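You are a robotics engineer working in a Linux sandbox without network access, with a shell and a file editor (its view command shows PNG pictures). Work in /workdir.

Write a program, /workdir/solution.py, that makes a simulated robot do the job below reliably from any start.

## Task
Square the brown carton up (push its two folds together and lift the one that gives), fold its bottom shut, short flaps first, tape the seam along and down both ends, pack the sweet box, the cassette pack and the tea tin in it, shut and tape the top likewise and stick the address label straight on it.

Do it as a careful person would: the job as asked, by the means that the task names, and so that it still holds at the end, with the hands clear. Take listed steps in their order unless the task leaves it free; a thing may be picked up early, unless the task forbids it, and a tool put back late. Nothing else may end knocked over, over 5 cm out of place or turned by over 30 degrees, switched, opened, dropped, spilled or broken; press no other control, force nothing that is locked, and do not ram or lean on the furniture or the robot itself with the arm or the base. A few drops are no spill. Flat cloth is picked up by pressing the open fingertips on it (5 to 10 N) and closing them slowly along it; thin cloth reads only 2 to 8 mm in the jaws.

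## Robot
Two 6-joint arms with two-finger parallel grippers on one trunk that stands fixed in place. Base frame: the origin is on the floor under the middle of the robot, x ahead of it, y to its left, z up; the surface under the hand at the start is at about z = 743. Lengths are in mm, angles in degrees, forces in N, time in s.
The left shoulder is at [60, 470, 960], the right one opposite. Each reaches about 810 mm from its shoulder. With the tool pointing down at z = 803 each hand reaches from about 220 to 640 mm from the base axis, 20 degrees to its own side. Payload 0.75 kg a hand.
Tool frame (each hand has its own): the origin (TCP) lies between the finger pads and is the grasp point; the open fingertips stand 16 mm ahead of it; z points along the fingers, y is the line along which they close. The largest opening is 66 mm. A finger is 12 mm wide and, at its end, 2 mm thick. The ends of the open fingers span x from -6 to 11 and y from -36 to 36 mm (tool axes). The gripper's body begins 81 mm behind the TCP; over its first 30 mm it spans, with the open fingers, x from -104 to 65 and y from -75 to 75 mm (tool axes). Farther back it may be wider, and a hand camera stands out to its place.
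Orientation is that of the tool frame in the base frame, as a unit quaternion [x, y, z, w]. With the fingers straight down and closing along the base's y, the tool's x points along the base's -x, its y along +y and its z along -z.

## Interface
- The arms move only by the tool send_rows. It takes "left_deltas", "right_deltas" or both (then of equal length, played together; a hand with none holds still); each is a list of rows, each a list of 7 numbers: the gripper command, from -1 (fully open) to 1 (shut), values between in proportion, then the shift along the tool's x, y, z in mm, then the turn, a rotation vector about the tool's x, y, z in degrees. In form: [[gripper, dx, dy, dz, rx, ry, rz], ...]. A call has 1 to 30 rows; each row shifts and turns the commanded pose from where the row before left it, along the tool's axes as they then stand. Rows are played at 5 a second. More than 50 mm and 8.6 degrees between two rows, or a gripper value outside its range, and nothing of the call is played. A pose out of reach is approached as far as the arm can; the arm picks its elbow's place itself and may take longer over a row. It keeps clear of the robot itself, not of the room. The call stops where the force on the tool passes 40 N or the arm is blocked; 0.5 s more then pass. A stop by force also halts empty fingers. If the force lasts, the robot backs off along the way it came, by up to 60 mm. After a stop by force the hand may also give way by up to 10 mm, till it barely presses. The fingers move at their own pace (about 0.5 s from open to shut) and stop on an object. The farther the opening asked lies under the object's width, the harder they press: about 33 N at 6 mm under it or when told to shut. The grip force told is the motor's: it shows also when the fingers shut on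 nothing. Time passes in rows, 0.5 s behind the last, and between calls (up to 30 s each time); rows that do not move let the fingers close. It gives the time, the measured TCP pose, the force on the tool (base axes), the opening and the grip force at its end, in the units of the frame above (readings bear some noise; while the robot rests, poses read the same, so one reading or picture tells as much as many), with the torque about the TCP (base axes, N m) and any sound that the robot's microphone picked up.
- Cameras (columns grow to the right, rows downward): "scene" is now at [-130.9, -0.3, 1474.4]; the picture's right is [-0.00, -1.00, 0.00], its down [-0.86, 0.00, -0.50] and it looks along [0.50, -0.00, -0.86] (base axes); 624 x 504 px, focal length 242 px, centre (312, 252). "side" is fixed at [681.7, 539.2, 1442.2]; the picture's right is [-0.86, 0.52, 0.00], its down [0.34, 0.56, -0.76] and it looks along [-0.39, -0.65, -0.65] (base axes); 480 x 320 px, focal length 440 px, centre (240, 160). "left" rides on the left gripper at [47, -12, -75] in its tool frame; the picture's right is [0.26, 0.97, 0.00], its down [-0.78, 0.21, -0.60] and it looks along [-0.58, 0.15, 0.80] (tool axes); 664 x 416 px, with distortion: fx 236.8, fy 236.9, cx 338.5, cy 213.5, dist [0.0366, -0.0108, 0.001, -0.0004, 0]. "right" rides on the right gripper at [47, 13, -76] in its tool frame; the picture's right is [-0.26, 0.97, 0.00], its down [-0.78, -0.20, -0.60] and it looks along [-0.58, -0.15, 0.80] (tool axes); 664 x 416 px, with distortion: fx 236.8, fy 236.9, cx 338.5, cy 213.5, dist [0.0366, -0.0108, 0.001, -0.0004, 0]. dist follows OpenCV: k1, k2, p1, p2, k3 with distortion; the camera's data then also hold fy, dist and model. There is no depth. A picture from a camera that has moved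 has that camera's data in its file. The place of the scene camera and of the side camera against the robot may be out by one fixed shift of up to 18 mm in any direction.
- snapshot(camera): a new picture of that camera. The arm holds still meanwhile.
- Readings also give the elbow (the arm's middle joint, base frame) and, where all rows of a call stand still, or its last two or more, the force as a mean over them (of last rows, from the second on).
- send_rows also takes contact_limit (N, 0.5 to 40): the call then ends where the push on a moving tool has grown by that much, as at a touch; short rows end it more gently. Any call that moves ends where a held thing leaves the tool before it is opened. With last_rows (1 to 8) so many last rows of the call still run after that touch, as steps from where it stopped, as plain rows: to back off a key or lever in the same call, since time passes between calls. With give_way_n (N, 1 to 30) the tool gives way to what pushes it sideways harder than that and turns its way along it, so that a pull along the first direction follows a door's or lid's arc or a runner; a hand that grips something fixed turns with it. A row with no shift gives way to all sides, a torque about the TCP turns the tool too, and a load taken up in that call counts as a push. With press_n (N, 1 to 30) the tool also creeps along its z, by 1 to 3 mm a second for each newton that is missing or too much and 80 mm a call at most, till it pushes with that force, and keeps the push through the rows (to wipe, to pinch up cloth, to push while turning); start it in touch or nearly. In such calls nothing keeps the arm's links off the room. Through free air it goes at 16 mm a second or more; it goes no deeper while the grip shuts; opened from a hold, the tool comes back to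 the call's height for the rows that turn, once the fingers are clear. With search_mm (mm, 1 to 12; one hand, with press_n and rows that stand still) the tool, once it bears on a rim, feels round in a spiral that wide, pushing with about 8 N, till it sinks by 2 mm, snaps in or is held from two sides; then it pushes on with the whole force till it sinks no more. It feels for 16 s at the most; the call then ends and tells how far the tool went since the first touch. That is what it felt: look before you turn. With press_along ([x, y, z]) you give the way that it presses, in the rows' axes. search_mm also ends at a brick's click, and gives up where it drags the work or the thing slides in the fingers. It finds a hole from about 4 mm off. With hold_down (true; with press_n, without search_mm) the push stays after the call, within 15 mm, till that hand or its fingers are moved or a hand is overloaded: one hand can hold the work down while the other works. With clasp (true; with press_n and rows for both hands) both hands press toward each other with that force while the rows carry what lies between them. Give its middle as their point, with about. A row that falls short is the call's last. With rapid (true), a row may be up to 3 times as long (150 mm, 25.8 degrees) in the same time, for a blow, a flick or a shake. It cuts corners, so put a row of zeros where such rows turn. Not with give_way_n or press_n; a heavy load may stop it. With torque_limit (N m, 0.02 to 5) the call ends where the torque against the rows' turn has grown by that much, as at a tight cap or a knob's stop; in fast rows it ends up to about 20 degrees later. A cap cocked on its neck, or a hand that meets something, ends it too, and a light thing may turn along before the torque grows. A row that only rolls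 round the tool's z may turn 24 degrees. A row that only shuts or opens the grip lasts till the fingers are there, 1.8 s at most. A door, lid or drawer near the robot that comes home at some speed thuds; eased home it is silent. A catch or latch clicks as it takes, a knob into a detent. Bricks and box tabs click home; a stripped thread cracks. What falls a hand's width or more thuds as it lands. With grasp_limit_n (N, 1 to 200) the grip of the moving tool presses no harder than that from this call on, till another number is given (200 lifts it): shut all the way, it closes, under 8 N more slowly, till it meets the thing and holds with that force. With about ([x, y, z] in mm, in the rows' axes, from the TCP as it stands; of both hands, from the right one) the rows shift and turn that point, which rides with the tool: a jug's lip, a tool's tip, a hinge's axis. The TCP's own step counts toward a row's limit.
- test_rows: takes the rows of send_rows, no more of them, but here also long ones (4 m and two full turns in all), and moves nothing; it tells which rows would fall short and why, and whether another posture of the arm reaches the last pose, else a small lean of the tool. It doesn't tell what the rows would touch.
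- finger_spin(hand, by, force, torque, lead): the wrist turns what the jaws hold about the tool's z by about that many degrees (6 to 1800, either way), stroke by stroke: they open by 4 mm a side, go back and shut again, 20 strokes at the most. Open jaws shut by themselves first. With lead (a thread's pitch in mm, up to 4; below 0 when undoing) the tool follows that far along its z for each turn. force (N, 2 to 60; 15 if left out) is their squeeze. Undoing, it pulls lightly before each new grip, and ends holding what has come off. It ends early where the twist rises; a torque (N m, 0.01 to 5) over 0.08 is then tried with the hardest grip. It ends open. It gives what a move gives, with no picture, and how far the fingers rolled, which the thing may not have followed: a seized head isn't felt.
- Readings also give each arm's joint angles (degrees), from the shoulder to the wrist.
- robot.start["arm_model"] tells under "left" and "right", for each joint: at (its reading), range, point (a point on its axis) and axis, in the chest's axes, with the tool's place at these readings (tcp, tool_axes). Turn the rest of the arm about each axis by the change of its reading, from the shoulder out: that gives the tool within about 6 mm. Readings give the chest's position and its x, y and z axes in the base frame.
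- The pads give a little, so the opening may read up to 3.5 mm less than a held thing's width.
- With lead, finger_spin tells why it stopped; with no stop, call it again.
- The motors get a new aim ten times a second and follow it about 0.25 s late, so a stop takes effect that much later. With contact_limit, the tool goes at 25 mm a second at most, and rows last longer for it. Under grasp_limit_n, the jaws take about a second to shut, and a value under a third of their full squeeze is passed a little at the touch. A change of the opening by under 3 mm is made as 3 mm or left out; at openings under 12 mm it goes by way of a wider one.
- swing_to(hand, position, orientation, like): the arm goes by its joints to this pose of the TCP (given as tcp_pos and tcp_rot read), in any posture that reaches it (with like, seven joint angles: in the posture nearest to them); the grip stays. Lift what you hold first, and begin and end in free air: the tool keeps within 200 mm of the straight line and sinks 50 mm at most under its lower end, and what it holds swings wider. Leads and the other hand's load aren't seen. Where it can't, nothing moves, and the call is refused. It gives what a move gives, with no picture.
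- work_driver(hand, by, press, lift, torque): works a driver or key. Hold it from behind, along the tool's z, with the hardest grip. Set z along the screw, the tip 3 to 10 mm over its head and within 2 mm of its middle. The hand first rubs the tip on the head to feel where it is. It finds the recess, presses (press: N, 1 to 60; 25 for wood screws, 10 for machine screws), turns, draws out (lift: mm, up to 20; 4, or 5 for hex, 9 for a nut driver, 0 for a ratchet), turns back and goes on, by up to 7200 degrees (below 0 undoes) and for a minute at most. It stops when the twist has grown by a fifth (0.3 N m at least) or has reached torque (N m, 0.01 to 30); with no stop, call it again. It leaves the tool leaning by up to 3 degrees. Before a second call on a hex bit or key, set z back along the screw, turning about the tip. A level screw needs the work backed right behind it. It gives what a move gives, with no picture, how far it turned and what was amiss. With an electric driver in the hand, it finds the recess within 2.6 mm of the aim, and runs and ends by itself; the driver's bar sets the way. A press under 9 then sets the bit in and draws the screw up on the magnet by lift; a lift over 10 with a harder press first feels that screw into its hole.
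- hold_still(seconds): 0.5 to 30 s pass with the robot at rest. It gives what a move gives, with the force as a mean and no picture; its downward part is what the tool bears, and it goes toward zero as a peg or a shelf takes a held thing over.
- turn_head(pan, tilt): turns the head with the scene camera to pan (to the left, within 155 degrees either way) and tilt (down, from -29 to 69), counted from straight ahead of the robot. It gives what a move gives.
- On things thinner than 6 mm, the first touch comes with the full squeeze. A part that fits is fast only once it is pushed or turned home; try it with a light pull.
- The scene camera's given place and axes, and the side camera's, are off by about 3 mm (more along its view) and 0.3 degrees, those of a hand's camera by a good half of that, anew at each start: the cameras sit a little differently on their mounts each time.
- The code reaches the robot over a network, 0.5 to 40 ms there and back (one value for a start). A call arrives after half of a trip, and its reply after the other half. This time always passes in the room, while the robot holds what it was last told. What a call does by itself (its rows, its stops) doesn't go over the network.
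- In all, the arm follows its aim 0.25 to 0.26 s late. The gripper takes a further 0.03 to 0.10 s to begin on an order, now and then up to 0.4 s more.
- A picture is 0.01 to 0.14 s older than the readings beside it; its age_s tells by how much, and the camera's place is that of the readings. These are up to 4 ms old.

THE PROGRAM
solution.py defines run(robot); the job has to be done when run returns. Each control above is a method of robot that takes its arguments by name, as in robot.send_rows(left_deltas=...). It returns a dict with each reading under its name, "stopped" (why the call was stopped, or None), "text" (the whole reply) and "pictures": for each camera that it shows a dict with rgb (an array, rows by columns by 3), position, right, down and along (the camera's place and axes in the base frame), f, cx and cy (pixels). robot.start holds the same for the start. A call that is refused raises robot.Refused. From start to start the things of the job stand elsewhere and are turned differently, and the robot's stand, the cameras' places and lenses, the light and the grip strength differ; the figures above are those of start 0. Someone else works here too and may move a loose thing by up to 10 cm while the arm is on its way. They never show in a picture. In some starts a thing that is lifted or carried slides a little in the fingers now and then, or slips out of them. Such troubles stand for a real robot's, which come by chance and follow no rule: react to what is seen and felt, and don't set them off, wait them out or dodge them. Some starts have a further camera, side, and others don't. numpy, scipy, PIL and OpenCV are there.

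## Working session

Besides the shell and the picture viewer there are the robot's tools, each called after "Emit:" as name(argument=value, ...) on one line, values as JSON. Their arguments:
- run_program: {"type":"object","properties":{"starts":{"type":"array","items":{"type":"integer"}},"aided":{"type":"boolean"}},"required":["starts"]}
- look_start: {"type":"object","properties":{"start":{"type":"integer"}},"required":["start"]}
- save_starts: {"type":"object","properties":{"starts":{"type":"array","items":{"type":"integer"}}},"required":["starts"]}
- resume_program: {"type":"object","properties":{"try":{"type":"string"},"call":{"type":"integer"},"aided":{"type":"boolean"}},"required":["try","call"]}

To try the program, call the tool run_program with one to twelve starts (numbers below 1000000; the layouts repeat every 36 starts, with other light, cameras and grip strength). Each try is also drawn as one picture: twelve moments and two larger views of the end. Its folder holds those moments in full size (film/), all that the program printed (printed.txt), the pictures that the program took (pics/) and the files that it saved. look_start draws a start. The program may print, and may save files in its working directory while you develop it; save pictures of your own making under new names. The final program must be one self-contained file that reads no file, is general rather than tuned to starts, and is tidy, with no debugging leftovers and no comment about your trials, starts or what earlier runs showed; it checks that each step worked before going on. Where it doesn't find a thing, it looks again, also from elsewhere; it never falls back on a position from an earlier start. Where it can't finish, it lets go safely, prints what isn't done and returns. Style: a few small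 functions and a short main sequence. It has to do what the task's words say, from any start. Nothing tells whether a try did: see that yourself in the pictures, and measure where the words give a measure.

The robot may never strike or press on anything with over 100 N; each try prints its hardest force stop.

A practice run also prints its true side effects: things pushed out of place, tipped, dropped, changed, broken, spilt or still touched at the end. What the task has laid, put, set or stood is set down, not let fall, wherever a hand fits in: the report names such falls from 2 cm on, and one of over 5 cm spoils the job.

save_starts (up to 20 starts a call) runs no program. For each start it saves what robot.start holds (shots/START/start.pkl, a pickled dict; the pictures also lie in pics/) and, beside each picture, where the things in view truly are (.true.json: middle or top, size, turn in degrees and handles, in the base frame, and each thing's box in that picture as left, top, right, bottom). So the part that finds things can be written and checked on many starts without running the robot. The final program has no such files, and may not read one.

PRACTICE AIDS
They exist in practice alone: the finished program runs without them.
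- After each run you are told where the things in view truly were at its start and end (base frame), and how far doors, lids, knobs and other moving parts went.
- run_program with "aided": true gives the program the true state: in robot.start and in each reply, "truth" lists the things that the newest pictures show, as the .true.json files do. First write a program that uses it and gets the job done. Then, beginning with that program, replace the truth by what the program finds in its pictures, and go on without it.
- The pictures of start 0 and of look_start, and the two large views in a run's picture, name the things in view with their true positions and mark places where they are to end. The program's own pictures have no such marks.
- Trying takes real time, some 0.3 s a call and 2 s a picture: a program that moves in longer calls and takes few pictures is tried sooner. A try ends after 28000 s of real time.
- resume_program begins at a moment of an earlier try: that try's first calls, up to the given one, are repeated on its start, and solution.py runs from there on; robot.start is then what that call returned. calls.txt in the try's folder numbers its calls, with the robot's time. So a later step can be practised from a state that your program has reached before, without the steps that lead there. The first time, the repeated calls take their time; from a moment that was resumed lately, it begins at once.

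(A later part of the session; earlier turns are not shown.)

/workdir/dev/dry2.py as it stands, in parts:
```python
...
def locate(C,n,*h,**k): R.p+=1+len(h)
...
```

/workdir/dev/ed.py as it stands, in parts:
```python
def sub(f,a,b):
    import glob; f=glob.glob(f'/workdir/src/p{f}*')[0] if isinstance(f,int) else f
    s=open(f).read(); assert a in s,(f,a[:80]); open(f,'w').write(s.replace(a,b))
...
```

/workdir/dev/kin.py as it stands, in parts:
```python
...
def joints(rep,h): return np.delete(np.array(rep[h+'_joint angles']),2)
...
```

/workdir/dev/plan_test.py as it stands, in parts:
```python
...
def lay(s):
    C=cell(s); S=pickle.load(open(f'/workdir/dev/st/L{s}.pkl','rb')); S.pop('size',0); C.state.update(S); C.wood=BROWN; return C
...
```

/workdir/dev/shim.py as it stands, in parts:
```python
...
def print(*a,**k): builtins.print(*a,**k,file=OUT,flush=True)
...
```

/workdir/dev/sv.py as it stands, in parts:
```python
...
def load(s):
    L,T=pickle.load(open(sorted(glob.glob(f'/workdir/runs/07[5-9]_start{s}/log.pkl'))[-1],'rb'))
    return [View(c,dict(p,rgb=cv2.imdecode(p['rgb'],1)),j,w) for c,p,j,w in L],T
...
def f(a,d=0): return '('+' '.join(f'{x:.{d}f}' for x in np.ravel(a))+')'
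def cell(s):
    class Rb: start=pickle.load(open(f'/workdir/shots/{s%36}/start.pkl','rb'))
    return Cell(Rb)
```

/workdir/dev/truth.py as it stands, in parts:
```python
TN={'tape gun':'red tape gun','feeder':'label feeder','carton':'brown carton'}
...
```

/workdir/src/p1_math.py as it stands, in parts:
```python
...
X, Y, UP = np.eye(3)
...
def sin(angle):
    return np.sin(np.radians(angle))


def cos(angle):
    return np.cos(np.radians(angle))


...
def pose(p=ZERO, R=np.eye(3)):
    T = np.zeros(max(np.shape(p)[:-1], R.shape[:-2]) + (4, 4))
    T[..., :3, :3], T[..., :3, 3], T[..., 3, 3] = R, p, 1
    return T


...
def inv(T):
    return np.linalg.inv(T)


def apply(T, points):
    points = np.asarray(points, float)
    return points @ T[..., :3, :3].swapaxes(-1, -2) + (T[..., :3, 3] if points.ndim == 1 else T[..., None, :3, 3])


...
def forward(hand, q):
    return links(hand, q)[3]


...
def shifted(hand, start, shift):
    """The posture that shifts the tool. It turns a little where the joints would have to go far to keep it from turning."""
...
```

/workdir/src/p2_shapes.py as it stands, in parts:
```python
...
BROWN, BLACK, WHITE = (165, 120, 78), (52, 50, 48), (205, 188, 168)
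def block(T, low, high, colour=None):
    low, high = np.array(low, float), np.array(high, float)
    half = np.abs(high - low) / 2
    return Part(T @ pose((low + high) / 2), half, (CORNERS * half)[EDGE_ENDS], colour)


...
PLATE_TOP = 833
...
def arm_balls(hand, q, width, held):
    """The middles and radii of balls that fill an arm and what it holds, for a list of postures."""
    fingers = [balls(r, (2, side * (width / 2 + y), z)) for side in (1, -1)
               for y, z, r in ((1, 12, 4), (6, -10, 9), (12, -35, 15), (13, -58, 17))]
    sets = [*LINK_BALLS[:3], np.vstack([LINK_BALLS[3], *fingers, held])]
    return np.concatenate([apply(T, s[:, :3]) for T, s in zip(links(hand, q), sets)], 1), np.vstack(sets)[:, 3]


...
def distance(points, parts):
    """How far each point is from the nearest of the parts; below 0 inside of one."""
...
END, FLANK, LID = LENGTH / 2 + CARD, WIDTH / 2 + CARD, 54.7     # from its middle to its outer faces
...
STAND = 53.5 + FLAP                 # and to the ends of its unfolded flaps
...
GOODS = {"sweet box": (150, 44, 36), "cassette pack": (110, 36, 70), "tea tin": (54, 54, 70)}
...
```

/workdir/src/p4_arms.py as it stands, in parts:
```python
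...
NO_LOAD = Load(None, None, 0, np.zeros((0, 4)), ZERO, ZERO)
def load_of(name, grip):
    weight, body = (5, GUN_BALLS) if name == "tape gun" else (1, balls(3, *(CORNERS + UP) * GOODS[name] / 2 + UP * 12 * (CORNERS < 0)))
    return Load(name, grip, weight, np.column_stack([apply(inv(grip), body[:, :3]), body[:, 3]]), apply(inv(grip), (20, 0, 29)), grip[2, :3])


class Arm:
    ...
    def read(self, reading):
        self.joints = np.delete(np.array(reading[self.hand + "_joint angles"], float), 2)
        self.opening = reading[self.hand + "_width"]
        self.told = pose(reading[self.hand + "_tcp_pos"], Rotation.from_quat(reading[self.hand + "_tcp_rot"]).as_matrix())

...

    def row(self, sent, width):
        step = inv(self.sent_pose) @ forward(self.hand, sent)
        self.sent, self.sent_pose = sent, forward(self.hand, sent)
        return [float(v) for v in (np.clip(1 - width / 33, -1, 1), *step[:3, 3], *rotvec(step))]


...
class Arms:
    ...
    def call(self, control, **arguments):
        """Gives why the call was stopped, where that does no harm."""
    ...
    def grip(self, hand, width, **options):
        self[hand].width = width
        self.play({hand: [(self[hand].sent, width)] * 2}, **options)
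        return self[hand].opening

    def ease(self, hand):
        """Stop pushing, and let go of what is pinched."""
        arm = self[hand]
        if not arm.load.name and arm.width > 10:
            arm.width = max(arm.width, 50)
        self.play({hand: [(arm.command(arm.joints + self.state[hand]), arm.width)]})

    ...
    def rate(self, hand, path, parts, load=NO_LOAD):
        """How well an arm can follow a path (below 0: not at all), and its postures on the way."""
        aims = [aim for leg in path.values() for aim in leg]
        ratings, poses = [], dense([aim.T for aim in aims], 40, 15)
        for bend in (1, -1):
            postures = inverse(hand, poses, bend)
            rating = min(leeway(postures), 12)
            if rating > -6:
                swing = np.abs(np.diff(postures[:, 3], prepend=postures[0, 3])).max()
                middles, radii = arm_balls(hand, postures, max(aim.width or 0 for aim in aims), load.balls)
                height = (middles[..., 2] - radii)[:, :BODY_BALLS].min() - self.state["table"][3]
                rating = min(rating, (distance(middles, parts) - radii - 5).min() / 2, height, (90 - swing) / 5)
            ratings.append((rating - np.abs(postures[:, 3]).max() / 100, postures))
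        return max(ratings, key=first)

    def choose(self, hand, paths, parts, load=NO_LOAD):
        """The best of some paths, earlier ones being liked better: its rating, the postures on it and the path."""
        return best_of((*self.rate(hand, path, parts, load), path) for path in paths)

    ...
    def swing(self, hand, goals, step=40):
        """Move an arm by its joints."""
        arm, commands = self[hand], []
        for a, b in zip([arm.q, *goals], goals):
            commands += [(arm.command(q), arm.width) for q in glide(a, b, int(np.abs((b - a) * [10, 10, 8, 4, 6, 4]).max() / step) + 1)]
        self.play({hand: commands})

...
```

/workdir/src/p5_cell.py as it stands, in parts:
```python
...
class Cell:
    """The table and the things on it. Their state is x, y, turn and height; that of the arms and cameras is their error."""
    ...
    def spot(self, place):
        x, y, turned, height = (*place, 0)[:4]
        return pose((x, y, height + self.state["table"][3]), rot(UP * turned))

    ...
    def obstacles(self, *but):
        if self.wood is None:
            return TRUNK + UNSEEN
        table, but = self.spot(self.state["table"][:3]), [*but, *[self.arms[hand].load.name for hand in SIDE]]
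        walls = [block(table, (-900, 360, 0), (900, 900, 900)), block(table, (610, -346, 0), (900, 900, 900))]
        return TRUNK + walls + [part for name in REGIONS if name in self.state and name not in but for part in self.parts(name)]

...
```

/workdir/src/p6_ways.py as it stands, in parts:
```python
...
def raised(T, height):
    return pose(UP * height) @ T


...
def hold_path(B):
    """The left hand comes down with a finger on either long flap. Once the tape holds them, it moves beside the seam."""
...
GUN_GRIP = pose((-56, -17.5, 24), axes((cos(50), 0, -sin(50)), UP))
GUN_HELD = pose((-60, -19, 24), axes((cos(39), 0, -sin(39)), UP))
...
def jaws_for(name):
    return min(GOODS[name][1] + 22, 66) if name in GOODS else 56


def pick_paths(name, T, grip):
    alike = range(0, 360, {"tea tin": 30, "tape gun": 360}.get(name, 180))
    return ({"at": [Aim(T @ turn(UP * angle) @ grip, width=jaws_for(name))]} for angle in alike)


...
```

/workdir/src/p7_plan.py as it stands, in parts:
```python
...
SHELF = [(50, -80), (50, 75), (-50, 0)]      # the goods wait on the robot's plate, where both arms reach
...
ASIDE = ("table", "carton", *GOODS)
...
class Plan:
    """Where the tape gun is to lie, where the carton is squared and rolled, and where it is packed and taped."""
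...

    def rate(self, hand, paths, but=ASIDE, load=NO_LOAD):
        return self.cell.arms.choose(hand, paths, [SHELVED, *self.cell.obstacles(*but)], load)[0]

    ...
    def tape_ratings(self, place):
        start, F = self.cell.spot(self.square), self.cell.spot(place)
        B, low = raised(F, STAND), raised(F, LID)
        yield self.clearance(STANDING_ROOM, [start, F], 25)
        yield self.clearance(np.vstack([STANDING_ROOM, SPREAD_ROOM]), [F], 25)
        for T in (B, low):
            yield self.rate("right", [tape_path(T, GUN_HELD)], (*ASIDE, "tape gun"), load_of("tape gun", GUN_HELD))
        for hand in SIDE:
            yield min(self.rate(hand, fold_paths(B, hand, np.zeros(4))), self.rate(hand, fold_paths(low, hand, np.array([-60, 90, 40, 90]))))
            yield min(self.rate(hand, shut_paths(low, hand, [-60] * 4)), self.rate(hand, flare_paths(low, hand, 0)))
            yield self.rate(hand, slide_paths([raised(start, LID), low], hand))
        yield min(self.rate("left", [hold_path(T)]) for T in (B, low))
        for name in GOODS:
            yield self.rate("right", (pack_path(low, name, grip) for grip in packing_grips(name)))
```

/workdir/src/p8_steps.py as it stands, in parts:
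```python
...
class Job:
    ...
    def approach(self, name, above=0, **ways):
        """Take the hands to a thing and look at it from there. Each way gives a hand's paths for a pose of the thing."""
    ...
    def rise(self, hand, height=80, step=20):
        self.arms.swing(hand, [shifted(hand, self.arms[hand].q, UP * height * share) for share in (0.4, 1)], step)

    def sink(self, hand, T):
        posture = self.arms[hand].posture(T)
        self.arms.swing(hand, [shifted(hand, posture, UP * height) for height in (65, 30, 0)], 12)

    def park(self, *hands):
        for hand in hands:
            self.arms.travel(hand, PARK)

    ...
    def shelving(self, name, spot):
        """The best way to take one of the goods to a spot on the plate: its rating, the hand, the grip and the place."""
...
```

```bash
cd /workdir && cat mk dev/dog.py dev/shim.py dev/truth.py dev/harness.py; cat /tmp/x.py; cat dev/dry2.py dall pall outs
```

```text
#!/usr/bin/env python3
# mk [TRUTH=2 VERB=1 STOP=99 DOG=3600 CK=runs/x/ck5.pkl X=extra.py]
import sys,glob,base64,pickle,subprocess
o=dict(TRUTH=0,VERB=0,STOP=99,DOG=4000,CK='',MARK='',FILM='',MAXF=3,EVERY=1,X=''); o.update(a.split('=') for a in sys.argv[1:])
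R=lambda f:open(f if f[0]=='/' else '/workdir/'+f).read()
src='\n\n'.join(open(f).read() for f in sorted(glob.glob('/workdir/src/p*.py')))
src+='\n'+R('dev/dog.py').replace('900',str(o['DOG']))+R('dev/shim.py')+R('dev/truth.py')+R('dev/harness.py')
src+=f"\nTRUTH,VERB,STOP={o['TRUTH']},{o['VERB']},{o['STOP']}\nMARK,FILM,MAXF=[{o['MARK']}],[{o['FILM']}],{o['MAXF']}\nEVERY={o['EVERY']}\nCK=None\n"
if o['CK']:
    b=open(o['CK'],'rb').read(); src+=f"CK=pickle.loads(base64.b64decode({base64.b64encode(b)}))\n"; print('resume at call',pickle.loads(b)['n'])
if o['X']: src+=R(o['X'])
open('/workdir/solution.py','w').write(src); compile(src,'s','exec'); subprocess.run('date')
import threading as _th, os as _os
_dog=_th.Timer(900,lambda:_os._exit(3)); _dog.daemon=True; _dog.start()
# ---- dev only
import builtins, pickle, time, traceback
np.set_printoptions(precision=1, suppress=True, linewidth=190)
OUT=open('out.txt','w')
def print(*a,**k): builtins.print(*a,**k,file=OUT,flush=True)
class Rec:
    def __init__(s,r): s.r=r; s.start=r.start; s.Refused=r.Refused; s.T={}; s.n=0; s.last=r.start; s.pics=[]; s.note(r.start)
    def note(s,rep):
        for t in rep.get('truth') or []: s.T[t['name'].replace('brown carton ','')]=dict(t,n=s.n)
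        for l in rep['text'].split('\n'):
            if 'heard' in l or 'out of reach' in l or 'clear' in l: print(f'[{s.n}',l.replace('heard: ','')[:100],end='] ')
        if rep['stopped']: print('   !!',s.n,rep['stopped'][:85],rep.get('left_wrist_force'),rep.get('right_wrist_force'))
        if 'left_width' in rep: s.last=rep
    def __getattr__(s,k):
        def f(**kw):
            s.n+=1
            old=s.last; rep=getattr(s.r,k)(**kw); s.note(rep)
            return rep
        return f
TN={'tape gun':'red tape gun','feeder':'label feeder','carton':'brown carton'}
def f(a,d=0): return '('+' '.join(f'{x+0:.{d}f}'.replace('-0','0') if abs(x)<.5 and not d else f'{x:.{d}f}' for x in np.ravel(a))+')'
def true_state(C,T,n):
    S=C.state
    if n!='carton':
        t=T.get(TN.get(n,n))
        if t is None: return {}
        a=S[n][2]+wrap(t['yaw']-S[n][2],180 if n in GOODS else 360)*(n!='tea tin')
        return {n:np.array([*t['centre'][:2],a,(t['foot_top_z'][0]-S['table'][3])*(t['foot_top_z'][0]>800)])}
    from scipy.optimize import least_squares
    o={}; sq=next((180-T[k]['now'] if k=='back wall' else T[k]['now'] for k in('left wall','right wall','back wall') if k in T),S['square'][0])
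    e,W=('top',('back','right','front','left')) if C.lower else ('bottom',('front','right','back','left'))
    o['square']=np.array([180-sq if C.lower else sq]); o['flaps']=np.array([T.get(f'{k} {e} flap',{'now':a})['now'] for k,a in zip(W,S['flaps'])],float)
    keep=S['carton'],S['square']; S['square']=o['square']
    def res(p):
        S['carton']=np.array([*p,0]); r=[(p-keep[0][:3])*.003]
        for k,(w,l,h) in zip(W,carton_walls(C.frame('carton'),S['square'][0])):
            t=T.get('brown carton' if k=='front' else k+' wall')
            if t: r.append((w[:3,3]-t['centre'])[:2])
            for ee in('top','bottom'):
                t=T.get(f'{k} {ee} flap')
                if t: r.append((apply(w,UP*h*(1 if ee==e else -1))-t['pivot'])[:2]); r.append([20*np.dot(np.cross(w[:3,0],t['axis']),UP)])
        return np.concatenate(r)
    s=least_squares(res,keep[0][:3]); S['carton'],S['square']=keep; o['carton']=np.array([*s.x,0])
    if abs(s.fun).max()>5: print('   truth misfit',f(abs(s.fun).max()))
    return o
def true_grip(C,T,h,n,g):
    t=T.get(TN.get(n,n))
    if t is None: return g
    tool=C.arms[h].tool
    if n!='tape gun':
        G=inv(g); G[:3,3]+=apply(inv(tool),t['centre'])-apply(G,UP*GOODS[n][2]/2); return inv(G)
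    c,k=apply(inv(tool),[t['centre'],t['handles'][0]]); x=unit((c-k)*[1,0,1]); G=np.column_stack([x,-Y,np.cross(x,-Y)])
    y=np.degrees(np.arcsin(-(c-k)[1]/94.6))-10.7; return inv(pose(c,G@rot(UP*y))@pose(-UP*29))
import base64,copy
STAMP=[0]; LOG=[]; VIEWS=[]
def fresh(n0): return {k:t for k,t in R.T.items() if t['n']>n0}
def cstate(C): return dict(state=copy.deepcopy(C.state),**{k:copy.deepcopy(v) for k,v in C.__dict__.items() if k not in('state','arms','robot')})
_snap=Cell.snap
def snap(C,c):
    v=_snap(C,c); VIEWS.append((c,dict(v.picture,rgb=cv2.imencode('.jpg',v.rgb,[1,96,cv2.IMWRITE_JPEG_SAMPLING_FACTOR,0x111111])[1]),v.joints,v.widths)); return v
Cell.snap=snap
def loads(C): return {h:(C.arms[h].load.name,C.arms[h].load.grip) for h in SIDE}
def keep(**k): LOG.append(0); pickle.dump(dict(k,views=VIEWS[:],step=STAMP[0],call=R.n,loads=loads(J.cell)),open(f'obs{len(LOG):03d}.pkl','wb')); VIEWS.clear()
_loc,_held,_sur=Cell.locate,Cell.locate_held,Cell.survey
def survey(C):
    _sur(C); keep(kind='survey',T=R.T,after=cstate(C))
    E={n:[(C.state[k]-v)[:3] for k,v in true_state(C,R.T,n).items() if k==n] for n in THINGS}
    print(' dz',f(C.state['table'][3]-R.T['sweet box']['foot_top_z'][0],1),*[n[:4]+f(e) for n,e in E.items() if np.abs(e).max(initial=0)>3.5])
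def locate(C,n,*h,**k):
    n0=R.n; VIEWS.clear(); before=cstate(C); trouble=None; out=None
    try: out=_loc(C,n,*h,**k)
    except Failed as e: trouble=e
    T=fresh(n0); ts=true_state(C,T,n) if T else {}; keep(kind='locate',name=n,kw=k,before=before,after=cstate(C),T=T,true=ts)
    E={k:C.state[k]-v for k,v in ts.items()}; bad=any(abs(e).max()>(15 if k=='flaps' else 5) for k,e in E.items())
    if VERB or bad or trouble: print(f'  o{len(LOG)}',n[:5],*[f(v[:3] if k==n else v) for k,v in ts.items()],*(['err',*map(f,E.values())] if bad and TRUTH<2 else []),trouble or '')
    if TRUTH>1 or TRUTH and (bad or trouble): C.state.update(ts)
    elif trouble: raise trouble
    return out
def held(C,h,n,g):
    n0=R.n; VIEWS.clear(); before=cstate(C); G=_held(C,h,n,g); T=fresh(n0); t=true_grip(C,T,h,n,G); keep(kind='held',name=n,hand=h,grip=g,got=G,before=before,T=T,true=t)
    p=ROLLER if n=='tape gun' else UP*20; e=apply(inv(G),p)-apply(inv(t),p)
    if norm(e)>6: print(f'  o{len(LOG)} held',n[:5],'err',f(e),T.get(TN.get(n,n),{}).get('tilt'))
    return t if TRUTH>1 and n=='tape gun' or TRUTH and norm(e)>10 else G
Cell.locate,Cell.locate_held,Cell.survey=locate,held,survey
def mark(J,*tag):
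    x=[R.T.get('left wall',{}).get('now')]; a=J.arms['right']
    if a.load.name=='tape gun':
        g=true_grip(J.cell,R.T,'right','tape gun',a.load.grip); x=['rol',f(apply(inv(J.cell.frame('carton'))@a.tool@inv(g),ROLLER)-UP*LID),R.T['red tape gun']['tilt'],f(g[:3,3]),a.opening]
    print(' m',*tag,R.n,*[f(R.last[h+'_wrist_force'])+f((J.arms[h].tool-J.arms[h].aim)[:3,3]) for h in SIDE],*x)
Job.mark=mark
_lg=Job.let_go
def let_go(J):
    import sys; e=sys.exc_info()[1]; print('FAILED',str(e)[:70],*[fr.name for fr in traceback.extract_tb(e.__traceback__)][1:4]); J.cell.snap('scene'); FAILS.append(0)
    if len(FAILS)>MAXF: raise KeyError('too many failures')
    _lg(J)
Job.let_go=let_go; FAILS=[]
_call=Arms.call; JL=[]
def call(A,c,**k):
    r=_call(A,c,**k)
    for h in SIDE:
        a=A[h]
        if h+'_deltas' in k: JL.append((h,R.n,STAMP[0],a.load.weight,norm(a.force),a.sent,a.joints,a.meant,a.way,False))
    return r
Arms.call=call
_le=Arms.learn
def learn(A,*hs):
    for h in hs: a=A[h]; JL.append((h,R.n,STAMP[0],a.load.weight,norm(a.force),a.sent,a.joints,a.meant,a.way,True))
    _le(A,*hs)
Arms.learn=learn
_fo=Arms.follow
def follow(A,paths,**legs):
    for k,v in legs.items():
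        if STAMP[0] in FILM:
            P={h:p[k] for h,p in paths.items() if k in p}; n=len([*P.values()][0])
            for i in range(0,n,EVERY):
                A.move(v,**{h:p[i:i+EVERY] for h,p in P.items()}); n0=R.n; R.snapshot(camera='side' if SIDECAM else 'scene'); A['right'].load.name or print(*map(f,true_state(J.cell,fresh(n0),'carton').values()),end=''); mark(J,k,i)
            if k=='near': A.learn(*P)
            continue
        _fo(A,paths,**{k:v})
        if STAMP[0] in MARK: mark(J,k)
Arms.follow=follow
_Plan=Plan
def Plan(C):
    global PLAN
    if CK: PLAN=_Plan.__new__(_Plan); PLAN.__dict__.update(CK['plan'],cell=C)
    else: PLAN=_Plan(C); print(' plan',*[f'g{a:.0f}{f(g)} s{b:.0f}{f(q)} t{c:.0f}{f(t)}' for a,g,b,q,c,t in PLAN.log[-1:]])
    return PLAN
_seq=sequence
def sequence(job):
    global J
    J=job; C=job.cell
    if CK:
        C.state.update(CK['cell'].pop('state')); C.__dict__.update(CK['cell']); job.__dict__.update(CK['job'])
        for h in SIDE:
            a=job.arms[h]; a.__dict__.update(CK[h]); a.load=Load(*a.load)
    for i,step in enumerate(_seq(job)):
        if CK and i<CK['i']: continue
        if i>=STOP: return
        STAMP[0]=i; print(f'{i}:{step[1].__name__}@{R.n+(CK["n"] if CK else 0)}',end=' ')
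        if i: pickle.dump(dict(i=i,n=R.n+(CK['n'] if CK else 0),cell=cstate(C),job={k:v for k,v in job.__dict__.items() if k not in('cell','arms','state')},plan={k:v for k,v in PLAN.__dict__.items() if k!='cell'},**{h:{k:tuple(v) if k=='load' else v for k,v in job.arms[h].__dict__.items() if k!='state'} for h in SIDE}),open(f'ck{i}.pkl','wb'))
        yield step
_run=globals().get('run')
def run(robot):
    global R,SIDECAM
    try: robot.snapshot(camera='side'); SIDECAM=True
    except Exception: SIDECAM=False
    R=Rec(robot); R.n=int(SIDECAM); t0=time.process_time()
    try:
        if _run: _run(R)
        else:
            for what,step,*a in sequence(Job(R)): step(*a)
    except Failed as e: print('FAILED',e,[fr.name for fr in traceback.extract_tb(e.__traceback__)][1:])
    except Exception as e: print(repr(e),[(x.name,x.lineno) for x in traceback.extract_tb(e.__traceback__)][-4:])
    R.snapshot(camera='scene'); SIDECAM and R.snapshot(camera='side'); R.turn_head(pan=150,tilt=0); R.snapshot(camera='scene')
    pickle.dump(JL,open('joints.pkl','wb')); print('cpu',round(time.process_time()-t0),'t',R.last.get('t'))
def square(J):
    A=J.arms; T=R.T
    def upd(): n0=R.n; R.snapshot(camera='scene'); J.state.update(true_state(J.cell,fresh(n0),'carton')); return J.floor()
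    P=J.approach("carton", **both(lambda _, hand: square_paths(J.floor(), hand, 20)))
    way={h:-np.sign(P[h]['near'][0].T[:3,0]@J.floor()[:3,1]) for h in SIDE}
    def aim(h,u,z,t,force=ZERO,w=0):
        Rr=axes((SIDE[h]*sin(t),0,-cos(t)),-way[h]*Y); width,point=(w,(2,-(2+w/2)*way[h],16)) if h=='left' else (66,(2,-33*way[h],12))
        return touch(F,(u,0,z),Rr,force,width,np.array(point,float))
    def tips(L,Q): return [f(apply(inv(F)@A[h].tool,a.point)[::2],1)+f((F[:3,:3].T@R.last[h+'_wrist_force'])[::2]) for h,a in zip(SIDE,(L,Q))]
    for S,lt,w,rt,zr in [(14,(23,18,29),0,17,7.5),(14,(23,18,29),0,11,7.5),(14,(23,18,29),0,8,11),(14,(23,18,29),4,11,7.5),(14,(32,30,40),4,11,7.5),(14,(45,40,50),0,11,7.5),(14,(23,18,29),0,25,11),(20,(23,15,32),0,11,7.5),(20,(23,18,29),0,17,7.5)]:
      F=upd(); zl=(w+4)*sin(lt[0])-.5; print('\n==',S,lt,w,rt,zr,end=' ')
      try:
        L=lambda *a:aim('left',*a,w=w); Q=lambda *a:aim('right',*a)
        A.move(10,left=[L(-123,40,lt[0]),L(-123,14,lt[0])],right=[Q(274,40,rt),Q(274,17,rt)]); A.learn(*SIDE)
        A.move(6,left=[L(-123,zl,lt[0]),L(-110,zl,lt[0]),*[L(-110,zl,lt[0],X*S)]*3],right=[Q(270,zr,rt),Q(260,zr,rt),*[Q(260,zr,rt,-X*S)]*3])
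        print(*tips(L(0,0,0),Q(0,0,0)),end=' | ')
        for i,t in enumerate([lt[0],lt[0],(lt[0]+lt[1])/2,lt[1],lt[0],(lt[0]+lt[2])/2,lt[2],lt[0]]):
            A.move(8,left=[L(-108,zl,t,X*S)],right=[Q(260,zr+14,rt,-X*S)])
            if T['left wall']['now']>4: break
        print(i,T['left wall']['now'],*tips(L(0,0,0),Q(0,0,0)),end=' ')
        A.move(8,left=[L(-115,zl,lt[0]),L(-128,zl+3,lt[0])],right=[Q(262,zr,rt),Q(278,zr+3,rt)])
      except Failed as e:
        for h in SIDE: A.ease(h)
      c=T['brown carton']['centre']; A.move(10,left=[L(-135,30,lt[0])],right=[Q(278,30,rt)]); d=np.subtract(T['brown carton']['centre'],c)
      if norm(d)>5: print('STUCK',f(d),end=' '); A.grip('left',20); print(f(np.subtract(T['brown carton']['centre'],c)),end='')
Job.square=square
# dry2.py layouts... : the whole job on a perfect fake robot
exec(open('/workdir/dev/sv.py').read())
import traceback,os
class Fake:
    Refused=KeyError
    def __init__(s,n): s.start=pickle.load(open(f'/workdir/shots/{n}/start.pkl','rb')); s.t=0; s.n=0; s.p=0
    def __getattr__(s,k):
        def g(**kw):
            r=dict(text='',stopped=None); s.n+=1; s.t+=.5+.2*max(len(kw.get(h+'_deltas',[])) for h in SIDE)
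            for h in SIDE:
                for row in kw.get(h+'_deltas',[]): assert norm(row[1:4])<=50 and norm(row[4:])<=8.6,row
                a=J.arms[h]; P=forward(h,a.meant); r.update({h+'_joint angles':np.insert(a.meant,2,0),h+'_width':a.width,h+'_tcp_pos':P[:3,3],h+'_tcp_rot':Rotation.from_matrix(P[:3,:3]).as_quat()})
            return r
        return g
def survey(C):
    for h in SIDE: C.arms.travel(h,PARK,66)
    S=pickle.load(open(f'/workdir/dev/st/L{s}.pkl','rb')); S.pop('size',0); C.state.update(S); C.wood=BROWN
def feel(J,h):
    a=J.arms[h]; R.p+=2
    if a.load.name=='tape gun': a.load=load_of('tape gun',GUN_HELD)
    return a.load.grip
def locate(C,n,*h,**k): R.p+=1+len(h)
Cell.survey=survey; Cell.locate=locate; Job.feel=feel; Job.mark=lambda *a:0; Job.check=lambda *a:0
_P=Plan
def Plan(C):
    p=f'/tmp/plan{s}.pkl'
    if os.environ.get('FRESH') or not os.path.exists(p): P=_P(C); P.cell=None; pickle.dump(P.__dict__,open(p,'wb'))
    P=_P.__new__(_P); P.__dict__=pickle.load(open(p,'rb')); P.cell=C; notes.append(f(max(P.log,key=lambda l:min(l[::2]))[::2])); return P
_r=Job.reach
def reach(J,h,paths,but,*above):
    paths=list(paths); k=J.arms.choose(h,paths,J.cell.obstacles('table',*but),J.arms[h].load)[0]
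    if k<0: notes.append(f'{step.__name__}/{h[0]}:{k:.0f}')
    return _r(J,h,paths,but,*above)
Job.reach=reach
for s in map(int,sys.argv[1:]):
    R=Fake(s); J=Job(R); t0=time.time(); notes=[]
    try:
        for i,(what,step,*a) in enumerate(sequence(J)): step(*a)
        print(s,'ok',*notes,round(time.time()-t0),flush=True)
    except Failed as e: print(s,'FAIL',i,step.__name__,e,*notes,[fr.name+str(fr.lineno) for fr in traceback.extract_tb(e.__traceback__) if 'p8' in fr.filename],flush=True)
#!/bin/bash
export OMP_NUM_THREADS=1; cd /workdir; (timeout 560 python3 dev/dry2.py $(seq 0 9) $(seq 11 17) > /tmp/a.txt 2>&1 &  timeout 560 python3 dev/dry2.py $(seq 18 35) > /tmp/b.txt 2>&1; wait); cat /tmp/a.txt /tmp/b.txt | tr -d "'" | cut -c1-190
#!/bin/bash
export OMP_NUM_THREADS=1; cd /workdir; (timeout 570 python3 dev/plan_test.py $(seq 0 9) $(seq 11 15) > /tmp/a.txt 2>&1 &  timeout 570 python3 dev/plan_test.py $(seq 16 35) > /tmp/b.txt 2>&1; wait); cat /tmp/a.txt /tmp/b.txt | cut -c1-190
#!/bin/bash
cd /workdir; N=${1:-$(ls -dt runs/* | head -1 | xargs basename | cut -c1-3)}
for d in $(ls -dv runs/${N}_*); do echo "== $(basename $d)"; cat $d/out.txt | cut -c1-${W:-400}; done; date
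```

```bash
cd /workdir && cat dev/sv.py dev/plan_test.py dev/ed.py && cat > /tmp/t.py <<'E'
exec(open('/workdir/dev/sv.py').read())
class Fake:
    def __init__(s,n): s.start=pickle.load(open(f'/workdir/shots/{n}/start.pkl','rb'))
s=int(sys.argv[1]); C=Cell(Fake(s)); S=pickle.load(open(f'/workdir/dev/st/L{s}.pkl','rb')); S.pop('size',0); C.state.update(S); C.wood=BROWN
P=Plan.__new__(Plan); P.cell=C; P.square=np.array([380,-130,-90]); C.state['tape gun'][1]-=100
print(f(list(P.tape_ratings(np.array([410,-110,-40]))),1))
SHELVED=block(pose(UP*PLATE_TOP),(-125,-105,0),(-110,100,70))
print(f(list(P.tape_ratings(np.array([410,-110,-40]))),1))
E
OMP_NUM_THREADS=1 timeout 100 python3 /tmp/t.py 5
```

```text
import sys; sys.excepthook=lambda t,e,b:print(t.__name__,e,[(x.filename[-12:],x.lineno) for x in __import__("traceback").extract_tb(b,99)][-4:])
import sys,pickle,glob,time
for f in sorted(glob.glob('/workdir/src/p[1-9]*.py')): exec(compile(open(f).read(),f,'exec'))
np.set_printoptions(precision=1,suppress=True,linewidth=200)
def load(s):
    L,T=pickle.load(open(sorted(glob.glob(f'/workdir/runs/07[5-9]_start{s}/log.pkl'))[-1],'rb'))
    return [View(c,dict(p,rgb=cv2.imdecode(p['rgb'],1)),j,w) for c,p,j,w in L],T
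def show(view,state,parts,sc=1,crop=None,others=()):
    im=cv2.resize(view.rgb,None,fx=sc,fy=sc,interpolation=cv2.INTER_CUBIC)
    uv=view.project(state,stroke_ends(parts,*seen_strokes(view,state,parts,others)))
    for a,b in (uv+.5)*sc-.5: cv2.line(im,tuple(((a*.7+b*.3)*16).astype(int).tolist()),tuple(((a*.3+b*.7)*16).astype(int).tolist()),(0,255,0),1,cv2.LINE_AA,4)
    return im if crop is None else im[int(crop[1]*sc):int(crop[3]*sc),int(crop[0]*sc):int(crop[2]*sc)]
def sheet(ims,cols,name='a'):
    h,w=max(i.shape[0] for i in ims),max(i.shape[1] for i in ims); W=np.zeros((h*-(-len(ims)//cols),w*cols,3),np.uint8)
    for k,i in enumerate(ims): W[k//cols*h:k//cols*h+i.shape[0],k%cols*w:k%cols*w+i.shape[1]]=i
    cv2.imwrite(f'/workdir/v/{name}.png',W[...,::-1])
TN={'tape gun':'red tape gun','feeder':'label feeder','carton':'brown carton'}
def tru(T,n):
    t=T.get(TN.get(n,n))
    if t is None: return np.full(3,np.nan)
    return np.array([*(np.array(t['centre']))[:2],t['yaw']])
def err(C,T,n): e=C.state[n][:3]-tru(T,n); e[2]=wrap(e[2],180 if n in GOODS else 360)*(n!='tea tin'); return e
def f(a,d=0): return '('+' '.join(f'{x:.{d}f}' for x in np.ravel(a))+')'
def cell(s):
    class Rb: start=pickle.load(open(f'/workdir/shots/{s%36}/start.pkl','rb'))
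    return Cell(Rb)
exec(open('/workdir/dev/sv.py').read())
def lay(s):
    C=cell(s); S=pickle.load(open(f'/workdir/dev/st/L{s}.pkl','rb')); S.pop('size',0); C.state.update(S); C.wood=BROWN; return C
if __name__=='__main__':
  for s in map(int,sys.argv[1:]):
    C=lay(s); t0=time.time(); P=Plan(C); S=C.state
    if min(P.log[-1][::2])<2: print(s,'C',f(S['carton'][:3]),'F',f(S['feeder'][:2]),*[f'| g{a:.0f}{f(g) if norm(g-P.home[:3])>1 else ""} s{b:.0f}{f(q) if norm(q-S["carton"][:3])>1 else ""} t{c:.0f}{f(t)}' for a,g,b,q,c,t in [max(P.log,key=lambda l:min(l[::2]))]],round(time.time()-t0),flush=True)
    if min(P.log[-1][::2])<2:
        print('     ',f(list(P.gun_ratings(P.gun))),end=''); S['tape gun'][:3]=P.gun; print(f(list(P.square_ratings(P.square))),f(list(P.tape_ratings(P.tape))))
def sub(f,a,b):
    import glob; f=glob.glob(f'/workdir/src/p{f}*')[0] if isinstance(f,int) else f
    s=open(f).read(); assert a in s,(f,a[:80]); open(f,'w').write(s.replace(a,b))
def cut(f,a,b,new):
    import glob; f=glob.glob(f'/workdir/src/p{f}*')[0] if isinstance(f,int) else f
    s=open(f).read(); i=s.index(a); j=len(s) if b is None else s.index(b,i+1); open(f,'w').write(s[:i]+new+s[j:])
(18.5 18.5 6.9 -27.9 11.1 8.5 7.6 10.9 11.6 11.4 -6.5 12.0 12.0 11.7)
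(18.5 18.5 11.2 4.7 11.1 8.5 7.6 10.9 11.6 11.4 -6.5 12.0 12.0 11.7)
```

```bash
cd /workdir && cat > /tmp/t.py <<'E'
exec(open('/workdir/dev/plan_test.py').read().split("if __name__")[0])
C=lay(5); A=C.arms
for place in [(410,-110,-40),(410,-110,-30),(435,-110,-40),(410,-85,-40),(385,-110,-40)]:
  F=C.spot(place)
  for T in (raised(F,STAND),raised(F,LID)):
    r,q=A.rate('left',hold_path(T),C.obstacles(*ASIDE)); r2,_=A.rate('left',hold_path(T),[]); 
    m,rad=arm_balls('left',q,66,NO_LOAD.balls); d=distance(m,C.obstacles(*ASIDE))-rad; i=np.unravel_index(d.argmin(),d.shape)
    print(place,f([r,r2]),i,f(m[i]),len(q))
E
OMP_NUM_THREADS=1 timeout 100 python3 /tmp/t.py 5; grep -h plan runs/078_start5/out.txt; cat runs/085*/out.txt | cut -c1-300 | head -30
```

```text
(410, -110, -40) (8 8) (np.int64(13), np.int64(0)) (157 378 1111) 15
(410, -110, -40) (-7 -7) (np.int64(13), np.int64(0)) (169 367 1094) 15
(410, -110, -30) (8 8) (np.int64(13), np.int64(0)) (141 383 1122) 15
(410, -110, -30) (-5 -5) (np.int64(4), np.int64(40)) (231 -39 880) 15
(435, -110, -40) (9 9) (np.int64(13), np.int64(0)) (167 375 1101) 15
(435, -110, -40) (-3 -3) (np.int64(13), np.int64(0)) (178 366 1085) 15
(410, -85, -40) (6 6) (np.int64(13), np.int64(0)) (154 388 1118) 15
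(410, -85, -40) (-102 -102) (np.int64(13), np.int64(0)) (167 376 1101) 15
(385, -110, -40) (8 8) (np.int64(13), np.int64(0)) (147 382 1118) 15
(385, -110, -40) (-9 -9) (np.int64(4), np.int64(40)) (221 -9 880) 15
 plan g11(496 -459 35) s6(380 -105 -90) t4(410 -110 -40)
18:bend@377   o1 carto (92) (-66 1 -57 1) (404 -121 -43) 
  o2 carto (92) (-66 83 41 88) (402 -127 -43) 
19:tape@393   o3 carto (92) (-66 83 41 88) (402 -127 -43) 
 m fold 25 (1 2 2)(5 6 -8) (-10 -12 21)(-1 -1 -2) 89.7
  o4 carto (90) (90 90 40 90) (403 -124 -43) 
 m hold 33 (-4 4 18)(-1 1 -2) (-8 -10 20)(-1 -1 -2) 89.7
  o5 carto (90) (90 90 90 90) (403 -124 -43) 
  o6 tape  (498 -464 35) 
  o8 carto (90) (90 90 90 90) (403 -124 -43) 
 m near 55 (-3 3 18)(0 0 -1) (1 0 -2)(-1 2 4) rol (152 5 -59) 91 (-56 -17 21) 21.6
[56 rip, snap, rip, rip] [57 rip, rip, rip]  m up 57 (-3 3 19)(0 0 -1) (6 1 4)(-3 2 2) rol (31 8 18) 106 (-57 -17 21) 21.6
 m aside 58 (-5 4 24)(0 1 -1) (6 2 4)(-3 2 2) rol (29 6 18) 106 (-57 -17 21) 21.6
[59 rip, rip, rip, rip]  m along 60 (-4 2 24)(0 1 -1) (2 -7 -4)(-1 2 1) rol (-138 12 -6) 89 (-57 -20 21) 21.6
[61 rip]  m down 61 (-5 3 25)(1 2 -1) (-6 6 -2)(-5 3 -5) rol (-130 13 -49) 89 (-56 -19 21) 22.8
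[62 snap]  m cut 63 (-5 4 26)(1 2 -1) (0 0 -8)(0 2 1) rol (-179 -2 34) 91 (-57 -19 21) 23.2
  o10 held tape  err (0 -18 2) 8
  o11 tape  (504 -470 34) 
20:shove_gun@449   o12 tape  (504 -470 34) 
21:label@451   o13 feede (614 178 -72) 
  o14 carto (90) (90 90 90 90) (403 -124 -43) 
22:park@471 cpu 5 t 910.0
```

```bash
cd /workdir && cat > /tmp/t.py <<'E'
exec(open('/workdir/dev/plan_test.py').read().split("if __name__")[0])
C=lay(5); A=C.arms
for place in [(410,-110,-40)]:
  F=C.spot(place)
  for T in (raised(F,STAND),raised(F,LID)):
    r,q=A.rate('left',hold_path(T),C.obstacles(*ASIDE)); print(*map(f,q[::2]),sep='\n'); print()
E
OMP_NUM_THREADS=1 timeout 100 python3 /tmp/t.py 5; W=330 ./outs 086 | grep -v "^ m\|^  o" | head -70
```

```text
(65 23 80 -35 35 47)
(66 26 85 -42 29 56)
(68 30 85 -50 28 65)
(59 28 89 18 15 -21)
(51 32 80 53 37 -74)
(51 32 80 52 37 -73)
(43 35 74 53 48 -81)
(43 36 75 54 48 -82)

(65 28 88 -49 26 63)
(66 32 90 -61 22 76)
(68 37 88 -69 22 86)
(59 35 92 53 6 -57)
(51 39 84 66 32 -89)
(51 39 84 65 32 -88)
(43 42 78 62 43 -93)
(43 43 78 63 43 -94)

== 086_start1
0:survey@1  dz (1.5) tape(4 1 0) cart(4 1 0)
 plan g11(546 -593 26) s6(380 -130 -90) t-3(460 -110 -50)
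1:shelve@45   o4 held tea t err (6 3 -3) 2
2:shelve@63 3:shelve@82 4:shove_gun@101 5:drag@103   o16 carto (2) (0 0 0 0) (367 -137 -79) 
6:square@157   o24 carto (92) (0 0 0 0) (384 -164 -84) 
7:roll@176 8:bend@191 [192 left hand out of reach, approached as far as the arm can: row 24 (row 24: the arm can't take that po] FAILED left hand out of reach, approached as far as the arm can bend fold approach
[196 left hand out of reach, approached as far as the arm can: row 4 (row 4: joint 6 at its end (1 is at ] [198 left hand out of reach, approached as far as the arm can: row 1 (row 1: the arm can't take that pose] FAILED row 1 steps farther than a row can; nothing moved bend fold approach
   !! 214 stopped in row 21 (left hand): the held thing left the tool; the commanded pose is no [-2.0, 3.4, 0.9] [1.2, 1.4, 1.1]
9:slide@220 10:tape@233  m fold 240 (-2 6 21)(13 12 -5) (0 1 20)(-3 2 -3) 88.5
[270 rip, rip] [271 rip, rip]  m up 271 (-5 4 21)(-1 -1 -3) (4 2 7)(-2 1 -2) rol (38 5 15) 106 (-57 -18 22) 21.9
[273 rip, rip, rip, rip]  m along 274 (-4 1 26)(-1 -2 -3) (0 -11 -4)(2 0 -4) rol (-132 13 0) 88 (-56 -20 23) 21.6
[275 rip]  m down 275 (-3 2 24)(-1 -2 -3) (-0 0 4)(17 -5 2) rol (-87 25 10) 84 (-56 -18 24) 22.3
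[278 snap] [279 right hand out of reach, approached as far as the arm can: row 5 (row 5: the arm can't take that pos] FAILED right hand out of reach, approached as far as the arm can tape put reach
KeyError('too many failures') [('run', 1712), ('run', 1557), ('attempt', 1550), ('let_go', 1657)]
cpu 61 t 526.4
== 086_start8
0:survey@1  dz (1.0) tape(4 1 0)
 plan g11(425 -783 -17) s6(380 -105 -98) t-4(460 -110 -50)
1:shelve@47 2:shelve@66 3:shelve@85 4:shove_gun@104 5:drag@106   o16 carto (2) (0 0 0 0) (392 -110 -109) 
6:square@158   o24 carto (2) (0 0 0 0) (389 -86 -101) 
FAILED the carton is not where it was seen square approach
[188 thud]   o27 carto (2) (0 0 0 0) (398 -43 -99) 
FAILED the carton is not where it was seen square approach
[230 thud] FAILED the right hand does not get at the carton square approach reach
KeyError('too many failures') [('run', 1712), ('run', 1557), ('attempt', 1550), ('let_go', 1657)]
cpu 59 t 355.2
== 086_start16
0:survey@1  dz (0.1) tape(5 4 1) cart(4 4 0) leaf(3 4 0)
 plan g11(384 -648 0) s6(380 -130 -90) t-3(460 -110 -50)
1:shelve@47 2:shelve@66 3:shelve@85 4:shove_gun@103 5:drag@117   o18 carto (2) (0 0 0 0) (383 -137 -87) 
6:square@128    !! 158 stopped in row 10 (left hand): the force on the tool passed its limit at 40 N (the re [-3.6, 4.4, 0.2] [2.2, -0.8, 1.0]
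FAILED stopped in row 10 (left hand): the force on the tool passed its limit  square follow follow
   !! 192 stopped in row 10 (left hand): the force on the tool passed its limit at 40 N (the re [-1.2, 3.3, 0.2] [1.0, -1.7, -0.6]
FAILED stopped in row 10 (left hand): the force on the tool passed its limit  square follow follow
FAILED the carton is not where it was seen square approach
KeyError('too many failures') [('run', 1712), ('run', 1557), ('attempt', 1550), ('let_go', 1657)]
cpu 54 t 363.6
== 086_start20
0:survey@1  dz (2.3) cass(-1 4 0) tea (2 4 0)
 plan g11(415 -657 4) s6(380 -130 -90) t-2(460 -110 -50)
1:shelve@47 2:shelve@66 FAILED the tea tin is not in the hand shelve pick feel
3:shelve@106   o13 held sweet err (-3 5 -5) 0
4:shove_gun@124 5:drag@126   o18 carto (2) (0 0 0 0) (399 -138 -97) 
6:square@165 7:roll@184 8:bend@199 [202 right hand out of reach, approached as far as the arm can: row 2 (row 2: the arm can't take that pos] FAILED right hand out of reach, approached as far as the arm can bend fold approach
9:slide@220   o30 carto (89) (0 89 0 83) (461 -116 -50) 
10:tape@233  m fold 240 (5 2 13)(21 15 -6) (-1 -5 21)(-1 -3 -2) 90.4
FAILED the right hand does not get at the carton tape approach reach
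KeyError('too many failures') [('run', 1712), ('run', 1557), ('attempt', 1550), ('let_go', 1657)]
cpu 57 t 476.0
== 086_start27
0:survey@1 [26 left hand out of reach, approached as far as the arm can: row 16 (row 16: the arm can't take that po] FAILED left hand out of reach, approached as far as the arm can survey survey travel
 dz (0.2) tea (2 4 0)
 plan g6(576 -780 14) s6(405 -130 -90) t-4(460 -110 -50)
1:shelve@77    !! 85 stopped in row 7 (left hand): the held thing left the tool; the commanded pose is now [-1.6, 0.9, -1.0] [0.4, 1.1, 0.2]
FAILED stopped in row 7 (left hand): the held thing left the tool; the comman shelve pick rise
2:shelve@112 3:shelve@131 4:shove_gun@151 5:drag@153   o17 carto (2) (0 0 0 0) (395 -147 -54) 
6:square@210 7:roll@239   o28 carto (84) (0 0 0 0) (402 -133 -86) 
8:bend@254    !! 260 stopped in row 21 (left hand): the held thing left the tool; the commanded pose is no [-2.4, 5.8, -2.2] [-0.7, -1.6, 0.7]
9:slide@266 10:tape@279  m fold 286 (3 7 22)(10 8 -7) (-5 -4 20)(-3 1 -3) 88.0
[312 thud]    !! 312 stopped in row 28 (right hand): the held thing left the tool; the commanded pose is n [3.5, -2.1, 4.6] [-2.0, -1.0, -2.0]
FAILED stopped in row 28 (right hand): the held thing left the tool; the comm tape approach reach
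KeyError('too many failures') [('run', 1712), ('run', 1557), ('attempt', 1550), ('let_go', 1657)]
cpu 57 t 565.5
== 086_start33
0:survey@1  dz (0.8)
 plan g9(568 -598 1) s5(455 -105 -82) t-3(460 -110 -50)
1:shelve@47 2:shelve@65    !! 75 stopped in row 2 (left hand): the held thing left the tool; the commanded pose is now [-3.1, 1.1, -1.1] [-0.4, 0.7, -0.4]
FAILED stopped in row 2 (left hand): the held thing left the tool; the comman shelve pick grip
FAILED the cassette pack is not in the hand shelve pick feel
```

```bash
cd /workdir && ls runs/086_start27 | grep -v "obs\|ck" ; grep -n "^ *26" runs/086_start27/calls.txt | cut -c1-600; grep -h "^ *192\|^ *279" runs/086_start1/calls.txt | cut -c1-500; grep -h "^ *202" runs/086_start20/calls.txt | cut -c1-500; cat > /tmp/t.py <<'E'
exec(open('/workdir/dev/sv.py').read())
for s,c in ((27,26),(1,192),(1,279),(20,202)):
    L=pickle.load(open(f'runs/086_start{s}/joints.pkl','rb')); print(s)
    for h,n,st,w,F,sent,j,meant,way,le in L:
        if c-2<=n<=c+3 and not le: print(' ',h[0],n,f(sent),f(j))
E
timeout 100 python3 /tmp/t.py
```

```text
calls.txt
film
film.png
joints.pkl
out.txt
pics
printed.txt
solution.py
26:26 49.7 s send_rows
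260:260 479.4 s send_rows
261:261 480.3 s send_rows
262:262 483.8 s hold_still
263:263 487.0 s send_rows
264:264 487.0 s snapshot
265:265 487.0 s snapshot
266:266 487.1 s snapshot
267:267 488.4 s send_rows
268:268 491.4 s send_rows
269:269 492.8 s send_rows
192 351.9 s send_rows
279 523.4 s snapshot
202 371.2 s send_rows
27
  l 24 (11 -16 141 -100 -46 -90) (11 -15 141 -99 -46 -91)
  l 28 (1 -23 135 -74 -0 -40) (1 -23 135 -73 -0 -41)
  r 29 (-10 -36 126 0 70 -1) (-11 -36 126 1 70 -1)
1
  l 194 (37 9 108 -70 -3 84) (37 11 107 -78 -3 92)
  r 195 (-2 42 120 -98 -90 75) (-2 42 120 -97 -90 75)
1
  r 277 (76 35 32 -37 82 1) (77 36 32 -37 82 2)
  r 278 (15 14 94 -92 13 -71) (15 17 94 -92 14 -69)
20
  l 200 (55 21 75 -14 59 60) (55 23 75 -14 58 60)
  r 201 (10 -1 126 -33 -6 36) (10 0 127 -37 -7 40)
  l 204 (55 21 76 -14 58 60) (55 23 76 -14 57 60)
  r 205 (12 -1 126 -49 -1 55) (12 -1 126 -47 -0 53)
```

```bash
cd /workdir && cp /tmp/x.py dev/e_sqvar.py && cat > /tmp/e.py <<'E'
exec(open('/workdir/dev/ed.py').read())
sub(4,'''    def row(self, sent, width):
''','''    def row(self, sent, width):
        sent = np.array([*sent[:4], np.copysign(max(abs(sent[4]), 1.2), sent[4]), sent[5]])     # no row may end on a straight wrist
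''')
sub(4,"height, (90 - swing) / 5)","height, (90 - swing) / 5, np.abs(postures[:, 4]).min() - 5)")
sub(7,'''    def rate(self, hand, paths, but=ASIDE, load=NO_LOAD):
        return self.cell.arms.choose(hand, paths, [SHELVED, *self.cell.obstacles(*but)], load)[0]''','''    def rate(self, hand, paths, but=ASIDE, load=NO_LOAD, shelved=True):
        return self.cell.arms.choose(hand, paths, [SHELVED] * shelved + self.cell.obstacles(*but), load)[0]''')
sub(7,'''load_of("tape gun", GUN_HELD))''','''load_of("tape gun", GUN_HELD), T is B)''')
E
python3 /tmp/e.py; cat > /tmp/x.py <<'E'
def exp(J,*_):
    A=J.arms; C=J.cell; rnd=np.random.default_rng(int(R.start['left_tcp_pos'][0]*10))
    a=A['left']; bad=0
    def P(s): return np.array([-10,-35,100,rnd.uniform(-70,70),s*rnd.uniform(20,45),rnd.uniform(-40,40)])+rnd.normal(0,3,6)
    for i in range(40):
        try: A.swing('left',[P((-1)**i)])
        except Failed as e:
            bad+=1; print('\nSING',i,f(a.joints),R.last['text'][-400:] if bad<2 else '')
            q=P(1); T=forward('left',q); R.swing_to(hand='left',position=T[:3,3].tolist(),orientation=Rotation.from_matrix(T[:3,:3]).as_quat().tolist(),like=np.insert(q,2,0).tolist()); a.meant=a.sent=q; a.sent_pose=T
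        if np.abs(a.joints-a.sent).max()>6: print('off',i,f(a.joints-a.sent),end='')
    for i in range(6):
        q=P((-1)**i); T=forward('left',q); t=R.last['t']; d=np.abs(q-a.sent).max()
        try: A.call('swing_to',hand='left',position=T[:3,3].tolist(),orientation=Rotation.from_matrix(T[:3,:3]).as_quat().tolist(),like=np.insert(q,2,0).tolist()); a.meant=a.sent=q; a.sent_pose=T; print(f([d,10*(R.last['t']-t),np.abs(a.joints-q).max()]),end='')
        except Failed as e: print(e)
    J.park('left')
    for name,N in (('sweet box',10),('tape gun',6)):
      print('\n',name)
      for i in range(N):
        try:
            C.locate(name); place=J.state[name].copy(); tn=TN.get(name,name)
            if R.T[tn].get('tilt',0)>20 or R.T[tn]['centre'][2]<700: print('toppled',R.T[tn]['centre'],R.T[tn]['tilt']); break
            h,g=('right',GUN_GRIP) if name=='tape gun' else J.shelving(name,SHELF[0])[2:4]
            arm=A[h]; width=GOODS[name][1] if name in GOODS else 0
            path=J.approach(name,70,**{h:lambda T:pick_paths(name,T,g)})[h]; J.sink(h,path['at'][0].T); q0=arm.q
            A.grip(h,max(width-7,0),grasp_limit_n=200); arm.load=load_of(name,g); t0=R.last['t']
            rel=lambda:np.array([*apply(inv(arm.tool),R.T[tn]['centre']),R.T[tn].get('tilt',0)]); r0=rel(); print('|',end='')
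            for k,s in enumerate([(0,0,z) for z in (15,30,45,60,80,100)]+[(30*sin(90*k),30*cos(90*k),100) for k in range(8)]+[(0,0,50),(0,0,25)]):
                try: A.swing(h,[shifted(h,q0,np.array(s,float))],15)
                finally:
                    r=rel()
                    if np.abs(r-r0).max()>3: print(f"z{s[2]}t{R.last['t']-t0:.0f}{f(r-r0)}w{arm.opening:.0f}",end=' ')
                    r0=r
            A.swing(h,[shifted(h,q0,UP*max(0,25-(R.T[tn]['foot_top_z'][0]-J.state['table'][3])))],12)
        except Failed as e: print('OUT',str(e)[:30],end=' '); arm.load=NO_LOAD; A.ease(h)
        A.grip(h,jaws_for(name)); arm.load=NO_LOAD; J.rise(h)
      J.park(h)
Job.shelve=exp
E
./mk TRUTH=2 STOP=2 X=/tmp/x.py
```

```text
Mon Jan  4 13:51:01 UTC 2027
```

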